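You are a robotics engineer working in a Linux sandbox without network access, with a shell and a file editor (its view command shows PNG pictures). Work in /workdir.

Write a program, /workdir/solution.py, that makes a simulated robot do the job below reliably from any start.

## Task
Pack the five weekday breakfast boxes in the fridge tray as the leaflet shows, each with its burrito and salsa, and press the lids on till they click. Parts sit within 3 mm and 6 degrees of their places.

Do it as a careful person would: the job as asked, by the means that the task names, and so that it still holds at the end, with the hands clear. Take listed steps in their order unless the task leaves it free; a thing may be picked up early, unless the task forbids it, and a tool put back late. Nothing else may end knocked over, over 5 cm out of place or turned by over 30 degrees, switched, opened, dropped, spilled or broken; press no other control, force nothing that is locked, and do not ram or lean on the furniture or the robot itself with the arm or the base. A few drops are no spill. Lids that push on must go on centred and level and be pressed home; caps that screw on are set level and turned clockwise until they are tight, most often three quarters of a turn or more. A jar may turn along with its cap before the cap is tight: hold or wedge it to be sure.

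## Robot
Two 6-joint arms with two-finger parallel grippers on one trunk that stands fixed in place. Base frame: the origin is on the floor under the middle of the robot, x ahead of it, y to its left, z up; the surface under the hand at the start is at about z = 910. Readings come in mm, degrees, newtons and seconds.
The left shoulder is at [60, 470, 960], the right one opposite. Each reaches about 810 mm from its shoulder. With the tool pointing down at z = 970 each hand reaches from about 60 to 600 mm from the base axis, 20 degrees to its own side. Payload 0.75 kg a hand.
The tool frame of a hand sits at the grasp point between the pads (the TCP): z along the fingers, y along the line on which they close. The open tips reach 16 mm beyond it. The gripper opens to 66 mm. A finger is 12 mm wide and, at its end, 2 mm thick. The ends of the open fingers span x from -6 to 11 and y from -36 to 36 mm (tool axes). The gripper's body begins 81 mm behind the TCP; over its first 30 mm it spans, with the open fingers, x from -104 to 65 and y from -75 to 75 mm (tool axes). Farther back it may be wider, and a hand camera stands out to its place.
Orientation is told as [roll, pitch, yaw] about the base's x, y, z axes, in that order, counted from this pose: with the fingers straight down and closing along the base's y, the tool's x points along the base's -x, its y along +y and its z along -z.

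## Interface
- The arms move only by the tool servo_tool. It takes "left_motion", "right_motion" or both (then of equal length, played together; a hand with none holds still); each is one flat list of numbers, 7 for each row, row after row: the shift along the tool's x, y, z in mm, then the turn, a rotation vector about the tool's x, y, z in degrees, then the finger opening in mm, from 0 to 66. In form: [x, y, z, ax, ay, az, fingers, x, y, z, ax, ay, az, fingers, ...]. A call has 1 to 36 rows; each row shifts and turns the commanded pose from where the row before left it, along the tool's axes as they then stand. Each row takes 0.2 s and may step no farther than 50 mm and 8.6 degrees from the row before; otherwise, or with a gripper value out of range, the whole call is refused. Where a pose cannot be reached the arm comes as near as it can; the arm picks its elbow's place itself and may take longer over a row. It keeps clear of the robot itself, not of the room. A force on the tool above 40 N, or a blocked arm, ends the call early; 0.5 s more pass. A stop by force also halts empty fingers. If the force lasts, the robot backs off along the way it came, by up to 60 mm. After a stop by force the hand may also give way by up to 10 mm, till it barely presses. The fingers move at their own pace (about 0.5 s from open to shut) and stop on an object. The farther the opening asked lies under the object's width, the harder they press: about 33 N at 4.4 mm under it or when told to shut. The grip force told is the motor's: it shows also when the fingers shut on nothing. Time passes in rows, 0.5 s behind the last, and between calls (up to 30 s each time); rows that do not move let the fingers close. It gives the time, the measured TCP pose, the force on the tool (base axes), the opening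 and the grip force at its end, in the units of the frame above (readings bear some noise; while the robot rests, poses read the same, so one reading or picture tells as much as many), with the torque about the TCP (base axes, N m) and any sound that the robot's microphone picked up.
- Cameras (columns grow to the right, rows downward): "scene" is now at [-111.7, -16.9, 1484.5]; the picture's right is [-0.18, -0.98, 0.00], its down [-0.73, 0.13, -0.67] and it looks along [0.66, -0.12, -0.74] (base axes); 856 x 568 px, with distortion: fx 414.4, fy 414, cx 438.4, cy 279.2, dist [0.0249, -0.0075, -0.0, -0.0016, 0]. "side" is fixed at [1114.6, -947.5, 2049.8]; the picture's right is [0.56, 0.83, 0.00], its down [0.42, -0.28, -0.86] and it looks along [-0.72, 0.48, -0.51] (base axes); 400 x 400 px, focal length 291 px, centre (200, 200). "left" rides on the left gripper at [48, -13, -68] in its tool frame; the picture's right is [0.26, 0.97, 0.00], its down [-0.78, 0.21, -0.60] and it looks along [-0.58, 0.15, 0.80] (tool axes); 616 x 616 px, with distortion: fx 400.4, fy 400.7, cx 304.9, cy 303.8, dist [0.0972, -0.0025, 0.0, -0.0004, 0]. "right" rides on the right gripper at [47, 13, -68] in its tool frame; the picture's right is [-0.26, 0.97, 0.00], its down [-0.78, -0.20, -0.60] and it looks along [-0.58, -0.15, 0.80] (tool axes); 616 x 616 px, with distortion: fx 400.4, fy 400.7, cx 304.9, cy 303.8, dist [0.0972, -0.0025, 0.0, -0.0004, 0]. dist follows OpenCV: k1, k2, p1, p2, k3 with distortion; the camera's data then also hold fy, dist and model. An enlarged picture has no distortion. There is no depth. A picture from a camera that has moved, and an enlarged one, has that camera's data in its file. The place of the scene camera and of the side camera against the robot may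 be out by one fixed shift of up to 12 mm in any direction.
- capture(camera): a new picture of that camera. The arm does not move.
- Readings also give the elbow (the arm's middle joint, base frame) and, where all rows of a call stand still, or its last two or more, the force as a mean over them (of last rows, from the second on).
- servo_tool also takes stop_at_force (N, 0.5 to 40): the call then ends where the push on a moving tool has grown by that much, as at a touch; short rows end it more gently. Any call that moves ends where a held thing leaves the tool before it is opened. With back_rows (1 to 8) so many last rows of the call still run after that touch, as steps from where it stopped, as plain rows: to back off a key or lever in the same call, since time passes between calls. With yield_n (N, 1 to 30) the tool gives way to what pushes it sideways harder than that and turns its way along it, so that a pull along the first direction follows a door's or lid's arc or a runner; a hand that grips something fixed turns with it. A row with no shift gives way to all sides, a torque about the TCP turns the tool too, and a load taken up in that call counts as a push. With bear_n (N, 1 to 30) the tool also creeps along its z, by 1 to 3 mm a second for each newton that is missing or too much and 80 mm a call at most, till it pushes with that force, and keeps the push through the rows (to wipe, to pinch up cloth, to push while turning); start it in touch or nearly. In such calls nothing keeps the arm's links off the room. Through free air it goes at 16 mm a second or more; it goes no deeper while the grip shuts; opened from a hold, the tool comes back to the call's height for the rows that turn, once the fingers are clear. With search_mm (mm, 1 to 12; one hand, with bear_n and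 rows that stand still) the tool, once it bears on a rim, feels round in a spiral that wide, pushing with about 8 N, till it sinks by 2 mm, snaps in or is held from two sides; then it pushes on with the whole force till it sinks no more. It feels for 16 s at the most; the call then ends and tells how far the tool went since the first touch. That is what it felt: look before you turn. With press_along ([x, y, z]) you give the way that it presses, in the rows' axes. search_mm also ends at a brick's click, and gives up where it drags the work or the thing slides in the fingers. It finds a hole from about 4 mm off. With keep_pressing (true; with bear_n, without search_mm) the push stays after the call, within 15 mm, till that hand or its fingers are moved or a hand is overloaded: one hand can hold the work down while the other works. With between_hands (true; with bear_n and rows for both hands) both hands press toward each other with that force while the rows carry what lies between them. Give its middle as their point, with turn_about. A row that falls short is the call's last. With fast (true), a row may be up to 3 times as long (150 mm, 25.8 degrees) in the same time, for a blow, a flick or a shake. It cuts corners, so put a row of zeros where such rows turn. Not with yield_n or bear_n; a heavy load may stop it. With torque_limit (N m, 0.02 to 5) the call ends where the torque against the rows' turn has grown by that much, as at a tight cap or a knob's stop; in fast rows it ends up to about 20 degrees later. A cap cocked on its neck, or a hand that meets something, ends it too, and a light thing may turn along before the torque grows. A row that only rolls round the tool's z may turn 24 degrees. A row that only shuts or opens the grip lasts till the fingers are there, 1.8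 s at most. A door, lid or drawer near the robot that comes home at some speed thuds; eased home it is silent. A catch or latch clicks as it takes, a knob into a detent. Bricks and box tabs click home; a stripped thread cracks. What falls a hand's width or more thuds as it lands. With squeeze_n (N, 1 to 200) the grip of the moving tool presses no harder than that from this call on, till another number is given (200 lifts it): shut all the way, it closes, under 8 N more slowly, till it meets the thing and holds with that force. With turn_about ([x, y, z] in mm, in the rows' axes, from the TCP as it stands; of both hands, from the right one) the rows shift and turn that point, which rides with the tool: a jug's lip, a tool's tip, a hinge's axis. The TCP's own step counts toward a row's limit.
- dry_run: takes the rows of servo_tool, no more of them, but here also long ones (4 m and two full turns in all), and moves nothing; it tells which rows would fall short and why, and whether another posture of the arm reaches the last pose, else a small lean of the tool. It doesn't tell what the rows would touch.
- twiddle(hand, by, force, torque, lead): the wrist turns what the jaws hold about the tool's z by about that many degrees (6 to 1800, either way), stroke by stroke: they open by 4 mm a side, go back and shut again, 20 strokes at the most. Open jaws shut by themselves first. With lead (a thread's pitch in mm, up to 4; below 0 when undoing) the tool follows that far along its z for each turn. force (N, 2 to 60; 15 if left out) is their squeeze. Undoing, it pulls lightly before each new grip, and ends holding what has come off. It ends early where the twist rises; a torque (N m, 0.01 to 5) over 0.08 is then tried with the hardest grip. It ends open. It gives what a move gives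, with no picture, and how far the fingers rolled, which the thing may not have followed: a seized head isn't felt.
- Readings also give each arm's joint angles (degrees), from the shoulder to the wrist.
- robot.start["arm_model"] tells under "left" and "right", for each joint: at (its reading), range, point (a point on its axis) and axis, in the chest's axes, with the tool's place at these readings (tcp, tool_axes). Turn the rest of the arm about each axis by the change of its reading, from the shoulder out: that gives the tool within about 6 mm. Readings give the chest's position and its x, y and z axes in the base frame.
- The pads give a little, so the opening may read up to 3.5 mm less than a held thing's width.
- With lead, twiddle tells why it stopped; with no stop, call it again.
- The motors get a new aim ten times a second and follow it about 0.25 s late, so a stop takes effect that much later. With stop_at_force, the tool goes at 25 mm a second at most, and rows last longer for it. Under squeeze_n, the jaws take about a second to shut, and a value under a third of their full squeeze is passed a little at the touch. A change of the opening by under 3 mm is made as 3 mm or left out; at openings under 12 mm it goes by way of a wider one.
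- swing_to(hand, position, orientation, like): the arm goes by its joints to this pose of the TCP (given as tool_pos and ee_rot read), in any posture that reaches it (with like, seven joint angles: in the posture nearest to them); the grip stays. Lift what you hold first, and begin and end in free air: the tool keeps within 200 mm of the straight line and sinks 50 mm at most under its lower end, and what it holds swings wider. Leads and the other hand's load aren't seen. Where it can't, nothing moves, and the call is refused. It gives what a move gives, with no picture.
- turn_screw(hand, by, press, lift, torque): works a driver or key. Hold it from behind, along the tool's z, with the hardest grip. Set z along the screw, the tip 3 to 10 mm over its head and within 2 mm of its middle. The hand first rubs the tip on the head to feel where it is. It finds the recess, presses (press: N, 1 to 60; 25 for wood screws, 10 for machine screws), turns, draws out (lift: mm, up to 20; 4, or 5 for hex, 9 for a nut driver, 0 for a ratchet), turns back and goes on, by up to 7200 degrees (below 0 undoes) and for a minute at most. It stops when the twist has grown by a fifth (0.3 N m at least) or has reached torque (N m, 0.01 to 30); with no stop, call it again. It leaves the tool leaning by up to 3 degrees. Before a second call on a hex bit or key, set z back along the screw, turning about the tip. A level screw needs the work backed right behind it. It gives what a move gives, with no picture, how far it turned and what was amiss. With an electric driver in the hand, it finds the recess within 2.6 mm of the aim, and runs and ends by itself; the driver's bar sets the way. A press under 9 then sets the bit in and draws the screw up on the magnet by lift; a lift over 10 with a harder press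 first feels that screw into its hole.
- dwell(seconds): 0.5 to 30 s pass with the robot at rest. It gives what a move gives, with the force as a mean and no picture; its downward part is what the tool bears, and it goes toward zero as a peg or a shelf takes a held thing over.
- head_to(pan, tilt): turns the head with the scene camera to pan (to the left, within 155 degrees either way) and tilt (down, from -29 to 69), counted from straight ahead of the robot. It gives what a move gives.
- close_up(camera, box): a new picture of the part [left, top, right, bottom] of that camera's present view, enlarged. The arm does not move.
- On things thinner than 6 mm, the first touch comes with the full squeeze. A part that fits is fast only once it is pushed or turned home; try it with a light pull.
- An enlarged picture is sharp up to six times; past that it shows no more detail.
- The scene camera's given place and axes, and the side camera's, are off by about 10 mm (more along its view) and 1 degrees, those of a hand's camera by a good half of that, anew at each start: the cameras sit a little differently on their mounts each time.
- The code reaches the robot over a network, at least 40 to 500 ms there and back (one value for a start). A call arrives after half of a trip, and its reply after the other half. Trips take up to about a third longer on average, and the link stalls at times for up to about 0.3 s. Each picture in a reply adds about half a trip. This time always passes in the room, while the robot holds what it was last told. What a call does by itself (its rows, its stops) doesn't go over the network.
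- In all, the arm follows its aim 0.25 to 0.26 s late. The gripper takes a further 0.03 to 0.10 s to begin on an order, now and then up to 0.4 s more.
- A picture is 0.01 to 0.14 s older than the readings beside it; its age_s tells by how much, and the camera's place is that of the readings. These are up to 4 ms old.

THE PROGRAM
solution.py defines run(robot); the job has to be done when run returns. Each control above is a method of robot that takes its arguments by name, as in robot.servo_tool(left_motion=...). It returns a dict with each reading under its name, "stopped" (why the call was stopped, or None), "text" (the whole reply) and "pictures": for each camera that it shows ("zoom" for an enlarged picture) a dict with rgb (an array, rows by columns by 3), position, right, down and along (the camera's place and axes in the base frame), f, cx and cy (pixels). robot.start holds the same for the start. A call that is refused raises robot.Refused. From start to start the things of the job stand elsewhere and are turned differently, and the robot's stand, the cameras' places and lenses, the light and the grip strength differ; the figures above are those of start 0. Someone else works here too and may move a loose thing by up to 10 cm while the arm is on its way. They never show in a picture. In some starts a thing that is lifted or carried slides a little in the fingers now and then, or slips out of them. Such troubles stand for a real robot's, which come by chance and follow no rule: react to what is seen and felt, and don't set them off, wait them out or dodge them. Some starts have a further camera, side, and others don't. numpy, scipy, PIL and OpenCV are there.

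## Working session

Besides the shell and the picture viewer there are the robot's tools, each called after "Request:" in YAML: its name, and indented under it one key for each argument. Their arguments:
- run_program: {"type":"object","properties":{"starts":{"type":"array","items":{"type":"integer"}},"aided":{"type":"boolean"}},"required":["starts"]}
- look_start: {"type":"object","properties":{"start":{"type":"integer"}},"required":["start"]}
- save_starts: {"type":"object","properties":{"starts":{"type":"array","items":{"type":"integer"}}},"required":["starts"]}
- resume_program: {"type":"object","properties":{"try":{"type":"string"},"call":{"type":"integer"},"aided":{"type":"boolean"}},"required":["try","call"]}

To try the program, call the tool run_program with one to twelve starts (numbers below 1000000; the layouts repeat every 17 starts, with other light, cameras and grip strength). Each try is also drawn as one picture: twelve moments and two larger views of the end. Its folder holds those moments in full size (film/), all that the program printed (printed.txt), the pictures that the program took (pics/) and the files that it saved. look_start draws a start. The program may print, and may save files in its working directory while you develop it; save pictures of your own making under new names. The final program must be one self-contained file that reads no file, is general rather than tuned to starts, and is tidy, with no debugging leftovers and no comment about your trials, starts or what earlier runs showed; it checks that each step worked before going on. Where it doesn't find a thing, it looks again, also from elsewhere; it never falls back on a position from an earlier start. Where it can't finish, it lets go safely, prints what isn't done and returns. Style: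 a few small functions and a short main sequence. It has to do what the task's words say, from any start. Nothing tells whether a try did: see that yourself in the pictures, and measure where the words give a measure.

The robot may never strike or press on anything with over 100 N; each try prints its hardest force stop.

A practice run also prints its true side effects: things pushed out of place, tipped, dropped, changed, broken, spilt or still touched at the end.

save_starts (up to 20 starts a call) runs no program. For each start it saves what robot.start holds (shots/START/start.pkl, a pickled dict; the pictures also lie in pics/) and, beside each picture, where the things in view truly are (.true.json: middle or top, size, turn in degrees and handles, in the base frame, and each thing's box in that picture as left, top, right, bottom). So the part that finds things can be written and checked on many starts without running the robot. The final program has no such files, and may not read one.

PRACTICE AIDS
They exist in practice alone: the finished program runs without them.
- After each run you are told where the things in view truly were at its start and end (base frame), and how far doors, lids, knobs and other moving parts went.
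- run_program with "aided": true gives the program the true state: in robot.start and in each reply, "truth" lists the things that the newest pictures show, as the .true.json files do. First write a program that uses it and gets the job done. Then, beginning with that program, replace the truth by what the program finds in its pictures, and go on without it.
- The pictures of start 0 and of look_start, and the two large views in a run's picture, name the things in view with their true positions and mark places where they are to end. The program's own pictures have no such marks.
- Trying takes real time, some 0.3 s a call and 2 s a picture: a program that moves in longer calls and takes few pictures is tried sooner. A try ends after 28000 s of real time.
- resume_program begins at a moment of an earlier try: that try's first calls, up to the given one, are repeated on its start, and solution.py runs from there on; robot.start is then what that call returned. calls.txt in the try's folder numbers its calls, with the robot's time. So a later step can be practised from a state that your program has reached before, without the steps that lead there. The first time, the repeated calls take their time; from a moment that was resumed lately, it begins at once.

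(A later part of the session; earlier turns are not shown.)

```bash
cd /workdir; ls; ls p exp runs; wc -l p/*.py; cat build.sh
```

```text
build.sh
exp
p
pics
runs
shots
solution.py
src
start0
v
exp:
arm.py
arm2.py
arm3.py
ba.pkl
ba.py
ba2.pkl
ba2.py
base.py
cams.pkl
dev.py
e1.py
e2.py
e3.py
e4.py
fake.py
fing.pkl
fing.py
mount.pkl
plan_sim.py
sp.json
stiff.py
t2.py
t3.py
t4.py
t5.py
tray.py
w0.pkl
w1.pkl
w12.pkl
w16.pkl
w4.pkl
w9.pkl

p:
a_kin.py
b_model.py
c_view.py
d_world.py
e_find.py
f_plan.py
g_move.py
h_job.py

runs:
003_start2
004_start2
005_start2
005_start3
005_start8
006_start2
007_start0
007_start1
007_start12
007_start16
007_start4
007_start9
008_start17
008_start18
008_start19
008_start20
008_start22
008_start23
009_start17
  125 p/a_kin.py
   85 p/b_model.py
  138 p/c_view.py
  146 p/d_world.py
  162 p/e_find.py
  199 p/f_plan.py
  171 p/g_move.py
   26 p/h_job.py
 1052 total
#!/bin/bash
cd /workdir; cat p/[a-y]_*.py exp/dev.py "$@" > solution.py
```

```bash
cd /workdir; cat p/a_kin.py p/b_model.py p/c_view.py
```

```text
"""Packs five breakfast boxes into the fridge tray: boxes, burritos, salsas, then the lids.

The hand cameras find every part and, in the same filter, calibrate the arms. A planner picks
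grasps and hand-over places within reach, and every move is checked in a picture afterwards.
Lengths are in mm and angles in degrees. A part's frame lies in the middle of its underside,
with x along its length (in a box: toward the burrito's compartment) and z up.
"""
from functools import cache

import cv2
import numpy as np
from scipy.spatial.transform import Rotation

# The leaflet, Monday to Friday.
DAYS = ['MON', 'TUE', 'WED', 'THU', 'FRI']
LEAFLET = {'box': ['red', 'orange', 'yellow', 'green', 'blue'],
           'burrito': ['red', 'green', 'red', 'green', 'red'],
           'cup': ['red', 'red', 'green', 'green', 'red'],
           'lid': ['clear'] * 5}

TABLE = 910.0
SIDE = {'left': 1, 'right': -1}
inv = np.linalg.inv
norm = np.linalg.norm


# ---------------------------------------------------------------- poses and kinematics

def turn(axis, angle):
    """Rotation matrices about axis 0, 1 or 2, for one angle or an array of them."""
    c, s = np.cos(np.radians(angle)), np.sin(np.radians(angle))
    R = np.zeros(np.shape(angle) + (3, 3))
    i, j = (axis + 1) % 3, (axis + 2) % 3
    R[..., axis, axis], R[..., i, i], R[..., j, j], R[..., j, i], R[..., i, j] = 1, c, c, s, -s
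    return R


def pose(position, R=np.eye(3)):
    T = np.zeros(np.broadcast_shapes(np.shape(position)[:-1], R.shape[:-2]) + (4, 4))
    T[..., :3, :3], T[..., :3, 3], T[..., 3, 3] = R, position, 1
    return T


def twist(v):
    return pose(v[:3], cv2.Rodrigues(np.radians(v[3:]))[0])


def untwist(T):
    return np.r_[T[:3, 3], Rotation.from_matrix(T[:3, :3]).as_rotvec(degrees=True)]


def apply(T, points):
    return points @ np.swapaxes(T[..., :3, :3], -1, -2) + T[..., None, :3, 3]


def raised(T, height):
    return pose([0, 0, height]) @ T


def heading(T):
    return np.degrees(np.arctan2(T[1, 0], T[0, 0]))


def wrap(angle, period=360):
    return (angle + period / 2) % period - period / 2


DOWN = np.diag([-1.0, 1.0, -1.0])
FLANGE = turn(1, -90) @ DOWN
UPPER_ARM, FOREARM, HAND = np.array([60.0, 0, 300]), 300.0, 199.7


def shoulder(hand):
    return np.array([60.0, 470 * SIDE[hand], 960])


def chain(hand, q):
    """The tool's pose at joint angles q, with the joints' axes and points on them."""
    s = SIDE[hand]
    links = [(2, -s, 0, np.zeros(3)), (1, 1, 0, UPPER_ARM), (1, 1, -90, [FOREARM, 0, 0]),
             (0, -s, 0, np.zeros(3)), (1, 1, 0, np.zeros(3)), (0, -s, 0, [HAND, 0, 0])]
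    R, p, axes, points = np.eye(3), shoulder(hand), [], []
    for angle, (axis, sense, zero, link) in zip(q, links):
        axes.append(sense * R[:, axis])
        points.append(p)
        R = R @ turn(axis, sense * angle + zero)
        p = p + R @ link
    return pose(p, R @ FLANGE), np.array(axes), np.array(points)


def forward(hand, q):
    return chain(hand, q)[0]


def wrist(hand, T):
    return T[..., :3, 3] - HAND * T[..., :3, 2] - shoulder(hand)


def inverse(hand, T):
    """Joint angles (elbow up) for one pose or many; out of reach, the arm is stretched."""
    s, w, upper = SIDE[hand], wrist(hand, T), norm(UPPER_ARM)
    d = np.minimum(norm(w, axis=-1), upper + FOREARM - 0.01)
    azimuth = np.degrees(np.arctan2(w[..., 1], w[..., 0]))
    rise = np.degrees(np.arctan2(w[..., 2], np.hypot(w[..., 0], w[..., 1])))
    a = np.degrees(np.arccos((upper ** 2 + d ** 2 - FOREARM ** 2) / (2 * upper * d)))
    b = np.degrees(np.arccos((FOREARM ** 2 + d ** 2 - upper ** 2) / (2 * FOREARM * d)))
    lift = np.degrees(np.arctan2(UPPER_ARM[2], UPPER_ARM[0])) - rise - a
    M = np.swapaxes(turn(2, azimuth) @ turn(1, b - rise), -1, -2) @ T[..., :3, :3] @ FLANGE.T
    angles = np.degrees([-s * np.arctan2(M[..., 1, 0], -M[..., 2, 0]), np.arccos(M[..., 0, 0].clip(-1, 1)),
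                         -s * np.arctan2(M[..., 0, 1], M[..., 0, 2])])
    return np.stack([-s * azimuth, lift, b - rise + 90 - lift, *angles], -1)


def attitude(yaw, tilt, roll=0):
    """A tool pointing down, its camera toward yaw, and its tip tilted that way too."""
    return turn(2, yaw) @ turn(0, roll) @ turn(1, -np.asarray(tilt)) @ np.diag([1.0, -1, -1])


def joints(reply, hand):
    """The joint readings, averaged with those that the tool's reading implies."""
    q = np.delete(reply[hand + '_joint angles'], 2)
    R = Rotation.from_euler('xyz', reply[hand + '_ee_rot'], degrees=True).as_matrix() @ DOWN
    return q + wrap(inverse(hand, pose(reply[hand + '_tool_pos'], R)) - q).clip(-0.1, 0.1) / 2


# ---------------------------------------------------------------- the parts and their edges

# Weights of red, green and blue that make a part stand out from its surroundings.
HUES = {'red': (1, -.5, -.5), 'orange': (1, -.1, -.9), 'yellow': (.55, .45, -1), 'green': (-.7, 1.4, -.7),
        'blue': (-.8, -.2, 1), 'clear': (-4, 0, 4), 'bright': (1, 1, 1), 'dark': (-.3, -.3, -.3)}
# Half length, half width and height.
SIZE = {'tray': (103.5, 215, 15), 'box': (83, 29, 32), 'burrito': (51, 20.6, 42.3), 'cup': (21.3, 21.3, 40),
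        'lid': (86.5, 32.5, 28)}
# Outlines: a core's half length and width, and how far the wall stands out from it at each height.
OUTLINE = {'box': ((77, 23), [(3.1, 0), (5.95, 31)]),
           'cup': ((0, 0), [(21.2, 35), (21.3, 39.8)]),
           'lid': ((77, 23), [(8.5, 0), (9.55, 9), (5.45, 26.9)])}
PITCH, LABELS, DIVIDER, BAND = 86.0, (-99.5, -78.4), -31.0, 16.7


def line(start, end, inward, hue, count):
    """Edge samples: rows of point, direction, the side where the hue is stronger, and the hue."""
    start, end = np.array(start, float), np.array(end, float)
    points = start + (np.arange(count)[:, None] + .5) / count * (end - start)
    return np.hstack([points, np.tile([*(end - start), *inward, *HUES[hue]], (count, 1))])


def finger_edges(opening):
    edges = []
    for s in (1, -1):
        a, b, c, d, e = [(x, s * (opening / 2 + y), z) for x, y, z in [
            (7.4, -.17, 16.2), (-2.3, -.17, 16.2), (7.4, 2.3, 16.2), (13.8, 15.5, -15), (-22.5, 5.5, -40)]]
        edges += [line(a, b, (0, s, 0), 'dark', 6), line(c, d, (-1, 0, 0), 'dark', 16),
                  line(b, e, (0, s, 0), 'dark', 20)]
    return np.vstack(edges)


def tray_edges(eye):
    edges = [line((101.9, -212, 15), (101.9, 212, 15), (-1, 0, 0), 'dark', 40)]
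    edges += [line((-100, s * 214.8, 15), (100, s * 214.8, 15), (0, -s, 0), 'dark', 20)
              for s in (1, -1) if s * eye[1] < 214]
    for day, hue in enumerate(LEAFLET['box']):
        y = (2 - day) * PITCH
        edges.append(line((93.6, y - 28, 15), (93.6, y + 28, 15), (1, 0, 0), 'bright', 8))
        for s, x in zip((1, -1), LABELS):
            edges += [line((x, y - 27, 15.5), (x, y + 27, 15.5), (s, 0, 0), hue, 12),
                      line((-97, y + s * 29.07, 15.5), (-81, y + s * 29.07, 15.5), (0, -s, 0), hue, 6),
                      line((-71, y + s * 31, 15), (89, y + s * 31, 15), (0, s, 0), 'bright', 16)]
    return np.vstack(edges)


def outline_edges(kind, hue, eye):
    """The silhouette of a box, cup or lid, as seen from the point eye of its own frame."""
    (length, width), profile = OUTLINE[kind]
    if length:
        sides = [(x, s * width, 0, s) for s in (1, -1) for x in np.linspace(-length, length, 32)]
        ends = [(s * length, y, s, 0) for s in (1, -1) for y in np.linspace(-width, width, 16)]
        core, out = np.hsplit(np.array(sides + ends), 2)
    else:
        out = turn(2, np.arange(0, 360, 7.5))[:, :2, 0]
        core = 0 * out
    offset, height = np.array(profile).T
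    spread = (((core - eye[:2]) * out).sum(1)[:, None] + offset) / np.maximum(eye[2] - height, 1)
    ring, zero = spread.argmax(1), 0 * out[:, 0]
    return np.c_[core + offset[ring, None] * out, height[ring], out[:, 1], -out[:, 0], zero, -out, zero,
                 np.tile(HUES[hue], (len(out), 1))]


def burrito_edges(hue, eye):
    """The outline of the tape round a burrito, whose section is a well-rounded square."""
    a = np.radians(np.arange(-178, 180, 4))
    radius = (abs(np.sin(a)) ** 2.73 + abs(np.cos(a)) ** 2.73) ** (-1 / 2.73)
    y, z = 20.6 * radius * np.sin(a), 21.2 + 21.1 * radius * np.cos(a)
    spread = (y - eye[1]) / np.maximum(eye[2] - z, 1)
    first, last = spread.argmin(), spread.argmax()
    sides = [line((-15, y[i], z[i]), (15, y[i], z[i]), (0, -y[i], 21 - z[i]), hue, 14) for i in (first, last)]
    return np.vstack(sides + [[s * BAND, y[i], z[i], 0, y[i + 1] - y[i - 1], z[i + 1] - z[i - 1], -s, 0, 0, *HUES[hue]]
                              for s in (1, -1) for i in range(first + 4, last - 3, 2)])


def part_edges(kind, hue, eye):
    if kind == 'tray':
        return tray_edges(eye)
    if kind == 'burrito':
        return burrito_edges(hue, eye)
    divider = [line((DIVIDER + s * 1.55, -22, 27.7), (DIVIDER + s * 1.55, 22, 27.7), (-s, 0, 0), 'bright', 10)
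               for s in (1, -1) if kind == 'box' and s * (eye[0] - DIVIDER) < 10]
    return np.vstack([outline_edges(kind, hue, eye)] + divider)


# ---------------------------------------------------------------- measuring in a picture

def sample(image, uv, method=cv2.INTER_LINEAR):
    uv = uv.astype(np.float32)
    return cv2.remap(image, uv[..., 0], uv[..., 1], method)


class View:
    """A picture from a hand camera, with the arm's readings beside it."""

    def __init__(self, shot, reply, hand):
        self.lens = shot['pictures'][hand]
        self.hand, self.q, self.opening = hand, joints(reply, hand), reply[hand + '_opening']
        self.rgb = cv2.GaussianBlur(self.lens['rgb'].astype(np.float32), (0, 0), 0.7)
        self.free = np.pad(np.ones(np.subtract(self.rgb.shape[:2], 12), np.uint8), 6)
        self.slopes = {}

    def project(self, points):
        """Pixels of points in the camera's frame; those beside or behind it land far outside."""
        lens, (k1, k2, p1, p2, k3) = self.lens, self.lens['dist']
        depth = np.maximum(points[..., 2], norm(points[..., :2], axis=-1) / 3 + 1e-6)
        x, y = points[..., 0] / depth, points[..., 1] / depth
        r = np.minimum(x * x + y * y, 1.5)
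        radial = 1 + r * (k1 + r * (k2 + r * k3))
        return np.stack([lens['f'] * (x * radial + 2 * p1 * x * y + p2 * (r + 2 * x * x)) + lens['cx'],
                         lens['fy'] * (y * radial + 2 * p2 * x * y + p1 * (r + 2 * y * y)) + lens['cy']], -1)

    def hide(self, mask, points, margin):
        """Clears the convex hull of points in the camera's frame from a mask."""
        hull = cv2.convexHull(self.project(points).round().astype(np.int32))
        cv2.fillConvexPoly(mask, hull, 0)
        cv2.polylines(mask, [hull], True, 0, 2 * margin + 1)

    def hide_fingers(self, tool):
        corners = np.array([(7.4, -.2, 16.2), (-2.3, -.2, 16.2), (7.4, 2.3, 16.2), (18, 24, -35),
                            (-22.5, 5.5, -40), (-36, 7, -70), (-20, 30, -60)])
        for s in (1, -1):
            self.hide(self.free, apply(tool, (corners + [0, self.opening / 2, 0]) * [1, s, 1]), 7)
        self.slopes = {}

    def slope(self, blur):
        """The colour gradients along columns and rows, relative to the brightness."""
        if blur not in self.slopes:
            weight = cv2.GaussianBlur(self.free.astype(np.float32), (0, 0), blur)[..., None] + 1e-6
            smooth = cv2.GaussianBlur(self.rgb * self.free[..., None], (0, 0), blur) / weight
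            scale = blur / 8 * self.free[..., None] / (smooth.mean(2, keepdims=True) + 15)
            self.slopes[blur] = [cv2.Sobel(smooth, -1, *order) * scale for order in ((1, 0), (0, 1))]
        return self.slopes[blur]

    def trace(self, edges, T):
        """Where edge samples lie in the picture, their outward normals, and how a twist moves them."""
        points = edges[:, :3]
        steps = [edges[:, 3:6] / norm(edges[:, 3:6], axis=1)[:, None], edges[:, 6:9]]
        steps += [0 * points + e for e in np.eye(3)] + [np.radians(np.cross(e, points)) for e in np.eye(3)]
        uv = self.project(apply(T, points))
        moves = (self.project(apply(T, points + 0.01 * np.array(steps))) - uv) / 0.01
        normal = moves[0][:, ::-1] * [1, -1] / (norm(moves[0], axis=1)[:, None] + 1e-9)
        normal *= -np.sign((normal * moves[1]).sum(1))[:, None]
        return uv, normal, moves[2:].transpose(1, 2, 0)

    def shows(self, uv):
        return sample(self.free, uv[None], cv2.INTER_NEAREST)[0] > 0

    def contrast(self, uv, normal, hues, reach):
        """How much each hue falls off outward, at each pixel within reach along the normals."""
        across = uv[:, None] + np.arange(-reach - 1, reach + 2)[:, None] * normal[:, None]
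        along = normal[:, None, ::-1] * [1, -1]
        strip = sum(sample(self.rgb, across + k * along) for k in (-5, -3, -1, 1, 3, 5)) / 6
        level = (strip * hues[:, None]).sum(2)
        return (level[:, :-2] - level[:, 2:]) / (strip.mean((1, 2))[:, None] + 15)

    def nearest_edges(self, uv, normal, hues, reach):
        """The shift along each normal to the likeliest edge; NaN where there is none."""
        c = self.contrast(uv, normal, hues, reach)
        left, middle, right = c[:, :-2], c[:, 1:-1], c[:, 2:]
        shifts = np.arange(1 - reach, reach)
        merit = middle * ((middle >= left) & (middle > right) & (middle > .05)) * np.exp(-(shifts / reach) ** 2)
        at = np.arange(len(c)), merit.argmax(1)
        fine = (left[at] - right[at]) / np.minimum(left[at] - 2 * middle[at] + right[at], -1e-6) / 2
        shift = shifts[at[1]] + fine.clip(-.5, .5)
        return np.where((merit[at] > 0) & self.shows(uv + shift[:, None] * normal), shift, np.nan)


def search_edges(view, edges, T, spread):
    """The twist, drawn from the covariance spread, that lays the edges best on the picture."""
    uv, normal, motion = view.trace(edges, T)
    near = np.flatnonzero((abs(uv - 308) < 340).all(1))
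    near = near[::len(near) // 100 + 1]
    best, root = np.zeros(6), np.linalg.cholesky(spread)
    if len(near) == 0:
        return best
    uv, normal, motion, hues = uv[near], normal[near], motion[near], edges[near, 9:]
    pixels = np.median(norm(motion @ root, axis=(1, 2)))
    for blur, scale in ((5, 1.4), (3, .45), (2, .15)):
        if pixels * scale < blur / 2:
            continue
        draws = best + scale * np.random.default_rng(0).normal(size=(3000, 6)) @ root.T
        draws[0] = best
        at = uv + np.einsum('nij,dj->dni', motion, draws, optimize=True)
        fall = -sum(np.einsum('dnc,nc->dn', sample(slope, at, cv2.INTER_NEAREST), hues * normal[:, [i]])
                    for i, slope in enumerate(view.slope(blur)))
        score = fall.clip(0, .12).mean(1) - 3e-4 * (np.linalg.solve(root, draws.T) ** 2).sum(0)
        best = draws[score.argmax()]
    return best


class Fit:
    """A pose fitted to a picture: T in the camera's frame, and how well the picture supports it."""

    def __init__(self, view, model, T, spread):
        """model(T) gives the edges that can be seen at a pose; spread is the covariance about T."""
        prior, stiffness = T, np.pad(inv(spread), (0, 1)) + np.diag([0] * 6 + [4])
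        self.T, self.seen, self.match = T @ twist(search_edges(view, model(T), T, spread)), 0, 0
        for reach in (8, 5, 4):
            edges = model(self.T)
            uv, normal, motion = view.trace(edges, self.T)
            keep = view.shows(uv)
            self.seen = keep.sum()
            if self.seen < 10:
                self.match = 0
                return
            shift = view.nearest_edges(uv[keep], normal[keep], edges[keep, 9:], reach)
            found, shift = np.isfinite(shift), np.nan_to_num(shift)
            # The last column lets all edges swell or shrink a little, as blur makes them do.
            A = np.c_[np.einsum('ni,nij->nj', normal[keep], motion[keep]), np.ones(self.seen)]
            offset, step = np.r_[untwist(inv(prior) @ self.T), 0], np.zeros(7)
            for scale in (reach / 2, reach / 4, reach / 4, reach / 5):
                weight = 2 * found / (1 + ((shift - A @ step) / scale) ** 2) ** 2
                step = np.linalg.solve(A.T * weight @ A + stiffness, A.T * weight @ shift - stiffness @ offset)
            self.T = self.T @ twist(step[:6])
        residual = shift - A @ step
        self.edges, self.good = edges[keep], found & (abs(residual) < 1.5)
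        self.match, self.share = self.good.mean(), self.seen / len(edges)
        H = A.T * weight @ A
        self.information = H[:6, :6] - np.outer(H[:6, 6], H[6, :6]) / (H[6, 6] + 4)
        self.pull = A[:, :6].T * weight @ residual
```

```bash
cd /workdir; cat p/d_world.py p/e_find.py
```

```text
# ---------------------------------------------------------------- what is known of arms and parts

MOUNT = {hand: pose([47.5, -12.6 * s, -67.9], Rotation.from_matrix(
    [[.2558 * s, -.776, -.5766], [.9667, .2053 * s, .1527 * s], [0, -.5965, .8026]]).as_matrix())
    for hand, s in SIDE.items()}
# An arm's errors, as standard deviations: of its joint readings, of its shoulder's place, of its
# camera's mount, and a passing error of its tool.
ARM_DOUBT = np.array([[1, .4, .5, 3, 2, 2], [4, 3, 1.5, .25, .25, .01], [4, 4, 4, .4, .4, .4],
                      [.5, .5, .5, .12, .12, .12]])
MODEL_DOUBT = np.array([.2, .2, .5, .25, .25, .1])


def resting(shift, yaw):
    """The doubt about a part that stands on something."""
    return np.array([shift, shift, .3, .2, .2, yaw])


class Part:
    def __init__(self, kind, hue, index):
        self.kind, self.hue, self.index = kind, hue, index
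        self.base = None      # its pose when last set: in the room, or in the tool of the hand that holds it
        self.hand = None
        self.day = None       # the day whose place it fills

    def __str__(self):
        return f'{self.hue} {self.kind}'


class World:
    """A Kalman filter over the errors of both arms and the poses of all parts."""

    def __init__(self):
        names = [('tray', 'grey')] + [(kind, hue) for kind, hues in LEAFLET.items() for hue in hues]
        self.parts = [Part(kind, hue, 48 + 6 * i + np.arange(6)) for i, (kind, hue) in enumerate(names)]
        self.tray = self.parts[0]
        self.arm = dict(zip(SIDE, np.arange(48).reshape(2, 4, 6)))
        self.x = np.zeros(48 + 6 * len(names))
        self.P = np.diag(np.r_[ARM_DOUBT.flat, ARM_DOUBT.flat, np.ones(6 * len(names))] ** 2)
        self.last_q = {hand: np.zeros(6) for hand in SIDE}
        self.leaflet = (-260, 260)

    def known(self):
        return [part for part in self.parts if part.base is not None]

    def standing(self):
        return [part for part in self.known() if part.hand is None]

    def put(self, part, T, doubt, hand=None):
        part.base, part.hand = T, hand
        self.x[part.index] = self.P[part.index] = self.P[:, part.index] = 0
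        self.loosen(part, doubt)

    def loosen(self, part, doubt):
        """Allows for a move of the part: doubt is per axis, or a root of the covariance."""
        root = np.diag(doubt) if np.ndim(doubt) == 1 else doubt
        self.P[np.ix_(part.index, part.index)] += root @ root.T

    def pose(self, part):
        return part.base @ twist(self.x[part.index])

    def errors(self, hand):
        offsets, foot, _, passing = self.x[self.arm[hand]]
        return offsets, pose(shoulder(hand)) @ twist(foot) @ pose(-shoulder(hand)), twist(passing)

    def tool(self, hand, q):
        """Where the tool truly is when the joints read q."""
        offsets, foot, passing = self.errors(hand)
        return foot @ forward(hand, q + offsets) @ passing

    def aim(self, hand, T):
        """What the joints read when the tool truly is at T."""
        offsets, foot, passing = self.errors(hand)
        return wrap(inverse(hand, inv(foot) @ T @ inv(passing)) - offsets)

    def wrist(self, hand, T):
        return wrist(hand, inv(self.errors(hand)[1]) @ T)

    def mount(self, hand):
        return MOUNT[hand] @ twist(self.x[self.arm[hand][2]])

    def camera(self, view):
        return self.tool(view.hand, view.q) @ self.mount(view.hand)

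    def relative(self, view, part):
        """The pose of a part (None: the tool) in the camera's frame."""
        if part is None:
            return inv(self.mount(view.hand))
        return inv(self.mount(view.hand) if part.hand else self.camera(view)) @ self.pose(part)

    def jacobian(self, view, part):
        back, J = inv(self.relative(view, part)), np.zeros((6, len(self.x)))
        for i in np.r_[self.arm[view.hand].flat, part.index if part else []].astype(int):
            self.x[i] += 1e-3
            D = back @ self.relative(view, part) * 1e3
            self.x[i] -= 1e-3
            J[:, i] = *D[:3, 3], *np.degrees([D[2, 1], D[0, 2], D[1, 0]])
        return J

    def arrive(self, view):
        """Lets the tool's passing error fade with the way that the arm has come."""
        passing = self.arm[view.hand][3]
        keep = np.exp(-norm(view.q - self.last_q[view.hand]) / 40)
        self.x[passing] *= keep
        self.P[passing] *= keep
        self.P[:, passing] *= keep
        self.P[passing, passing] += (1 - keep ** 2) * ARM_DOUBT[3] ** 2
        self.last_q[view.hand] = view.q

    def unhidden(self, view, part, edges, T):
        """Leaves out the edges that other parts hide."""
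        points, keep = apply(T, edges[:, :3]), np.ones(len(edges), bool)
        for other in self.known():
            if other in (part, self.tray) or other.hand not in (None, view.hand):
                continue
            back = inv(self.relative(view, other))
            eye, ends = back[:3, 3], apply(back, points)
            high = np.add(SIZE[other.kind], [1, 1, 0])
            bounds = (np.array([high * [-1, -1, 0], high])[:, None] - eye) / (ends - eye + 1e-9)
            enter, leave = bounds.min(0).max(1), bounds.max(0).min(1)
            keep &= (enter > leave) | (enter > 1) | (leave < 0)
        return edges[keep]

    def spread(self, view, part):
        """The covariance of the part's pose as this camera sees it."""
        J = self.jacobian(view, part)
        return J @ self.P @ J.T

    def fit(self, view, part):
        def model(T):
            if part is None:
                return finger_edges(view.opening)
            return self.unhidden(view, part, part_edges(part.kind, part.hue, inv(T)[:3, 3]), T)
        return Fit(view, model, self.relative(view, part), self.spread(view, part) + np.diag(MODEL_DOUBT ** 2))

    def absorb(self, view, part, fit):
        soften = inv(np.eye(6) + fit.information * MODEL_DOUBT ** 2)
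        information, start = soften @ fit.information, self.x.copy()
        for _ in range(2):
            J = self.jacobian(view, part)
            surprise = untwist(inv(self.relative(view, part)) @ fit.T) + J @ (self.x - start)
            gain = self.P @ J.T @ inv(np.eye(6) + information @ J @ self.P @ J.T)
            self.x = start + gain @ (information @ surprise + soften @ fit.pull)
        self.P = self.P - gain @ information @ J @ self.P
        self.P = (self.P + self.P.T) / 2


# ---------------------------------------------------------------- finding parts

HUE_RANGE = {'red': (-12, 13), 'orange': (14, 34), 'yellow': (37, 62), 'green': (105, 150), 'blue': (211, 232)}
# The coloured patch of each kind: half length, half width and the height at which to look for it.
PATCH = {'tray': (10.6, 29, 15), 'box': (83, 29, 18), 'burrito': (BAND, 21, 33), 'cup': (18, 18, 38),
         'lid': (86, 32, 14)}
CELL = 2.0
COUNTER = (255, 870)


def corners(kind):
    length, width, height = SIZE[kind]
    return np.array([(x, y, z) for x in (length, -length) for y in (width, -width) for z in (0, height)])


def colour_map(view, hue):
    angle, saturation, value = cv2.split(cv2.cvtColor(view.rgb, cv2.COLOR_RGB2HSV))
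    if hue == 'clear':
        blueness = 8 * (view.rgb[..., 2] - view.rgb[..., 0]) / (view.rgb.mean(2) + 15)
        return np.where(saturation < .35, blueness, np.median(blueness[saturation < .35]))
    low, high = HUE_RANGE[hue]
    return ((saturation - .33) / .12).clip(0, 1) * ((angle - low) % 360 < high - low) * (value > 20)


def patches(world, view, kind, hue, mask):
    """Where a patch of this kind and hue stands out in a plan view of the picture, best first."""
    length, width, height = PATCH[kind]
    camera, n = world.camera(view), 321
    axis = camera[:3, 2]
    centre = camera[:3, 3] + axis * (camera[2, 3] - TABLE - height) / max(-axis[2], .7)
    steps = (np.arange(n) - n // 2) * CELL
    grid = np.stack(np.broadcast_arrays(centre[0] + steps, centre[1] + steps[:, None], TABLE + height), -1)
    uv = view.project(apply(inv(camera), grid))
    seen = sample(mask, uv, cv2.INTER_NEAREST).astype(np.float32)
    plan = np.dstack([sample(colour_map(view, hue), uv) * seen, seen])
    if hue != 'clear' and plan[..., 0].sum() * CELL ** 2 < length * width:
        return []
    best, yaws = np.zeros((n, n), np.float32), np.zeros((n, n))
    for yaw in [0] if kind == 'cup' else range(0, 180, 5):
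        M = cv2.getRotationMatrix2D((n // 2, n // 2), yaw, 1)
        turned = cv2.warpAffine(plan, M, (n, n))
        sizes = [tuple(2 * round((half + rim) / CELL) + 1 for half in (length, width)) for rim in (-1, 3, 11)]
        inner, gap, outer = [cv2.boxFilter(turned, -1, size, normalize=False) for size in sizes]
        ring, share = outer - gap, inner[..., 1] / np.prod(sizes[0])
        score = (inner[..., 0] / (inner[..., 1] + 10) - ring[..., 0] / (ring[..., 1] + 10)) * share ** .5
        score = cv2.warpAffine(score * (share > .5), M, (n, n), flags=cv2.WARP_INVERSE_MAP | cv2.INTER_LINEAR)
        yaws[score > best], best = yaw, np.maximum(score, best)
    found, best = [], best * (grid[..., 0] > COUNTER[0])
    while best.max() > .3 and len(found) < 6:
        at = np.unravel_index(best.argmax(), best.shape)
        found.append(pose([*grid[at][:2], TABLE], turn(2, yaws[at])))
        local = abs(apply(inv(found[-1]), grid))
        best[(local[..., 0] < length + 15) & (local[..., 1] < width + 15)] = 0
    return found


def tray_guesses(world, view, mask):
    """Tray poses from pairs of day labels."""
    labels = [(day, T[:3, 3]) for day, hue in enumerate(LEAFLET['box'])
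              for T in patches(world, view, 'tray', hue, mask)[:2]]
    for first, a in labels:
        for second, b in labels:
            if second > first and abs(norm(a - b) / (second - first) / PITCH - 1) < .1:
                R = turn(2, np.degrees(np.arctan2(*(a - b)[1::-1])) - 90)
                yield pose((a + b) / 2 - R @ [np.mean(LABELS), (2 - (first + second) / 2) * PITCH, 0], R)


def foil(world, view, fit):
    """How much both ends of a supposed burrito look like crinkled foil."""
    x, y = np.meshgrid(np.arange(25, 44, 1.5), np.arange(-13, 14, 1.5))
    scores = []
    for s in (1, -1):
        uv = view.project(apply(fit.T, np.stack([s * x, y, 21 + np.sqrt(21 ** 2 - y * y)], -1)))
        if view.shows(uv.reshape(-1, 2)).mean() > .9:
            rgb = sample(view.rgb, uv)
            grey = rgb.min(2) > .6 * rgb.max(2)
            scores.append((abs(np.diff(np.log(rgb.mean(2) + 15), axis=1)) * grey[:, 1:]).mean())
    return min(scores, default=0)


def merit(world, view, part, fit):
    """How well a fit shows this part; zero if it does not."""
    if fit.match < .72 or fit.share < (.25 if part.kind == 'tray' else .55):
        return 0
    if part.kind == 'burrito':
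        return fit.match + 5 * foil(world, view, fit)
    if part.kind in ('box', 'lid'):
        divider = fit.edges[:, 9:].min(1) > 0
        sides = [fit.good[(fit.edges[:, axis] == s) & ~divider] for axis in (6, 7) for s in (1, -1)]
        shown = [side.mean() for side in sides if len(side) >= 6]
        if len(shown) < 3 or min(shown) < .4 or (part.kind == 'box' and fit.good[divider].sum() < 7):
            return 0
    return fit.good.sum()


def adopt(world, view, part, guesses):
    """Takes the best of some guessed poses as the part's, if the picture bears it out."""
    best = (0, None, None)
    for T in guesses:
        world.put(part, T, resting(4, 4))
        fit = world.fit(view, part)
        best = max(best, (merit(world, view, part, fit), T, fit), key=lambda entry: entry[0])
    part.base = None
    if best[0]:
        world.put(part, best[1], resting(100, 30))
        world.absorb(view, part, best[2])
    return best[0] > 0


def discover(world, view):
    """Looks in the unexplained part of a picture for the parts whose place is unknown."""
    for kind, hue in dict.fromkeys((part.kind, part.hue) for part in world.parts if part.base is None):
        mask = view.free.copy()
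        for other in world.known():
            if other.hand in (None, view.hand) and (other is not world.tray or kind == 'lid'):
                view.hide(mask, apply(world.relative(view, other), corners(other.kind)), 0)
        if kind == 'tray':
            adopt(world, view, world.tray, tray_guesses(world, view, mask))
            continue
        for T in patches(world, view, kind, hue, mask):
            missing = [p for p in world.parts if (p.kind, p.hue) == (kind, hue) and p.base is None]
            turns = {'box': (0, 180), 'burrito': (0, 90)}.get(kind, (0,))
            if missing:
                adopt(world, view, missing[0], [T @ pose([0, 0, 0], turn(2, a)) for a in turns])


def track(world, view, part):
    """Updates a known part from a picture; if it is plainly not there, its place becomes unknown."""
    uv = view.project(apply(world.relative(view, part), corners(part.kind)))
    if part.hand not in (None, view.hand) or (uv.max(0) < 0).any() or (uv.min(0) > 616).any():
        return None
    fit = world.fit(view, part)
    if fit.seen < 20:
        return None
    if fit.match < .8 and part is not world.tray and part.hand is None:
        before = world.P.copy()
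        world.loosen(part, resting(6, 4))
        moved = world.fit(view, part)
        if moved.match > max(.75, fit.match + .15) and moved.share > .4:
            fit = moved
        else:
            world.P = before
    if fit.match > .6:
        world.absorb(view, part, fit)
    elif fit.match < .4 and fit.share > .6 and part is not world.tray and part.hand is None:
        part.base = None
    return fit


def observe(world, view):
    """Updates the world from one picture, and gives the fits of the parts that it shows."""
    world.arrive(view)
    if np.trace(world.spread(view, None)[:3, :3]) > .3:
        fit = world.fit(view, None)
        if fit.match > .85:
            world.absorb(view, None, fit)
    view.hide_fingers(world.relative(view, None))
    fits = {part: track(world, view, part) for part in world.known()}
    discover(world, view)
    return {part: fit for part, fit in fits.items() if fit and fit.match > .6}
```

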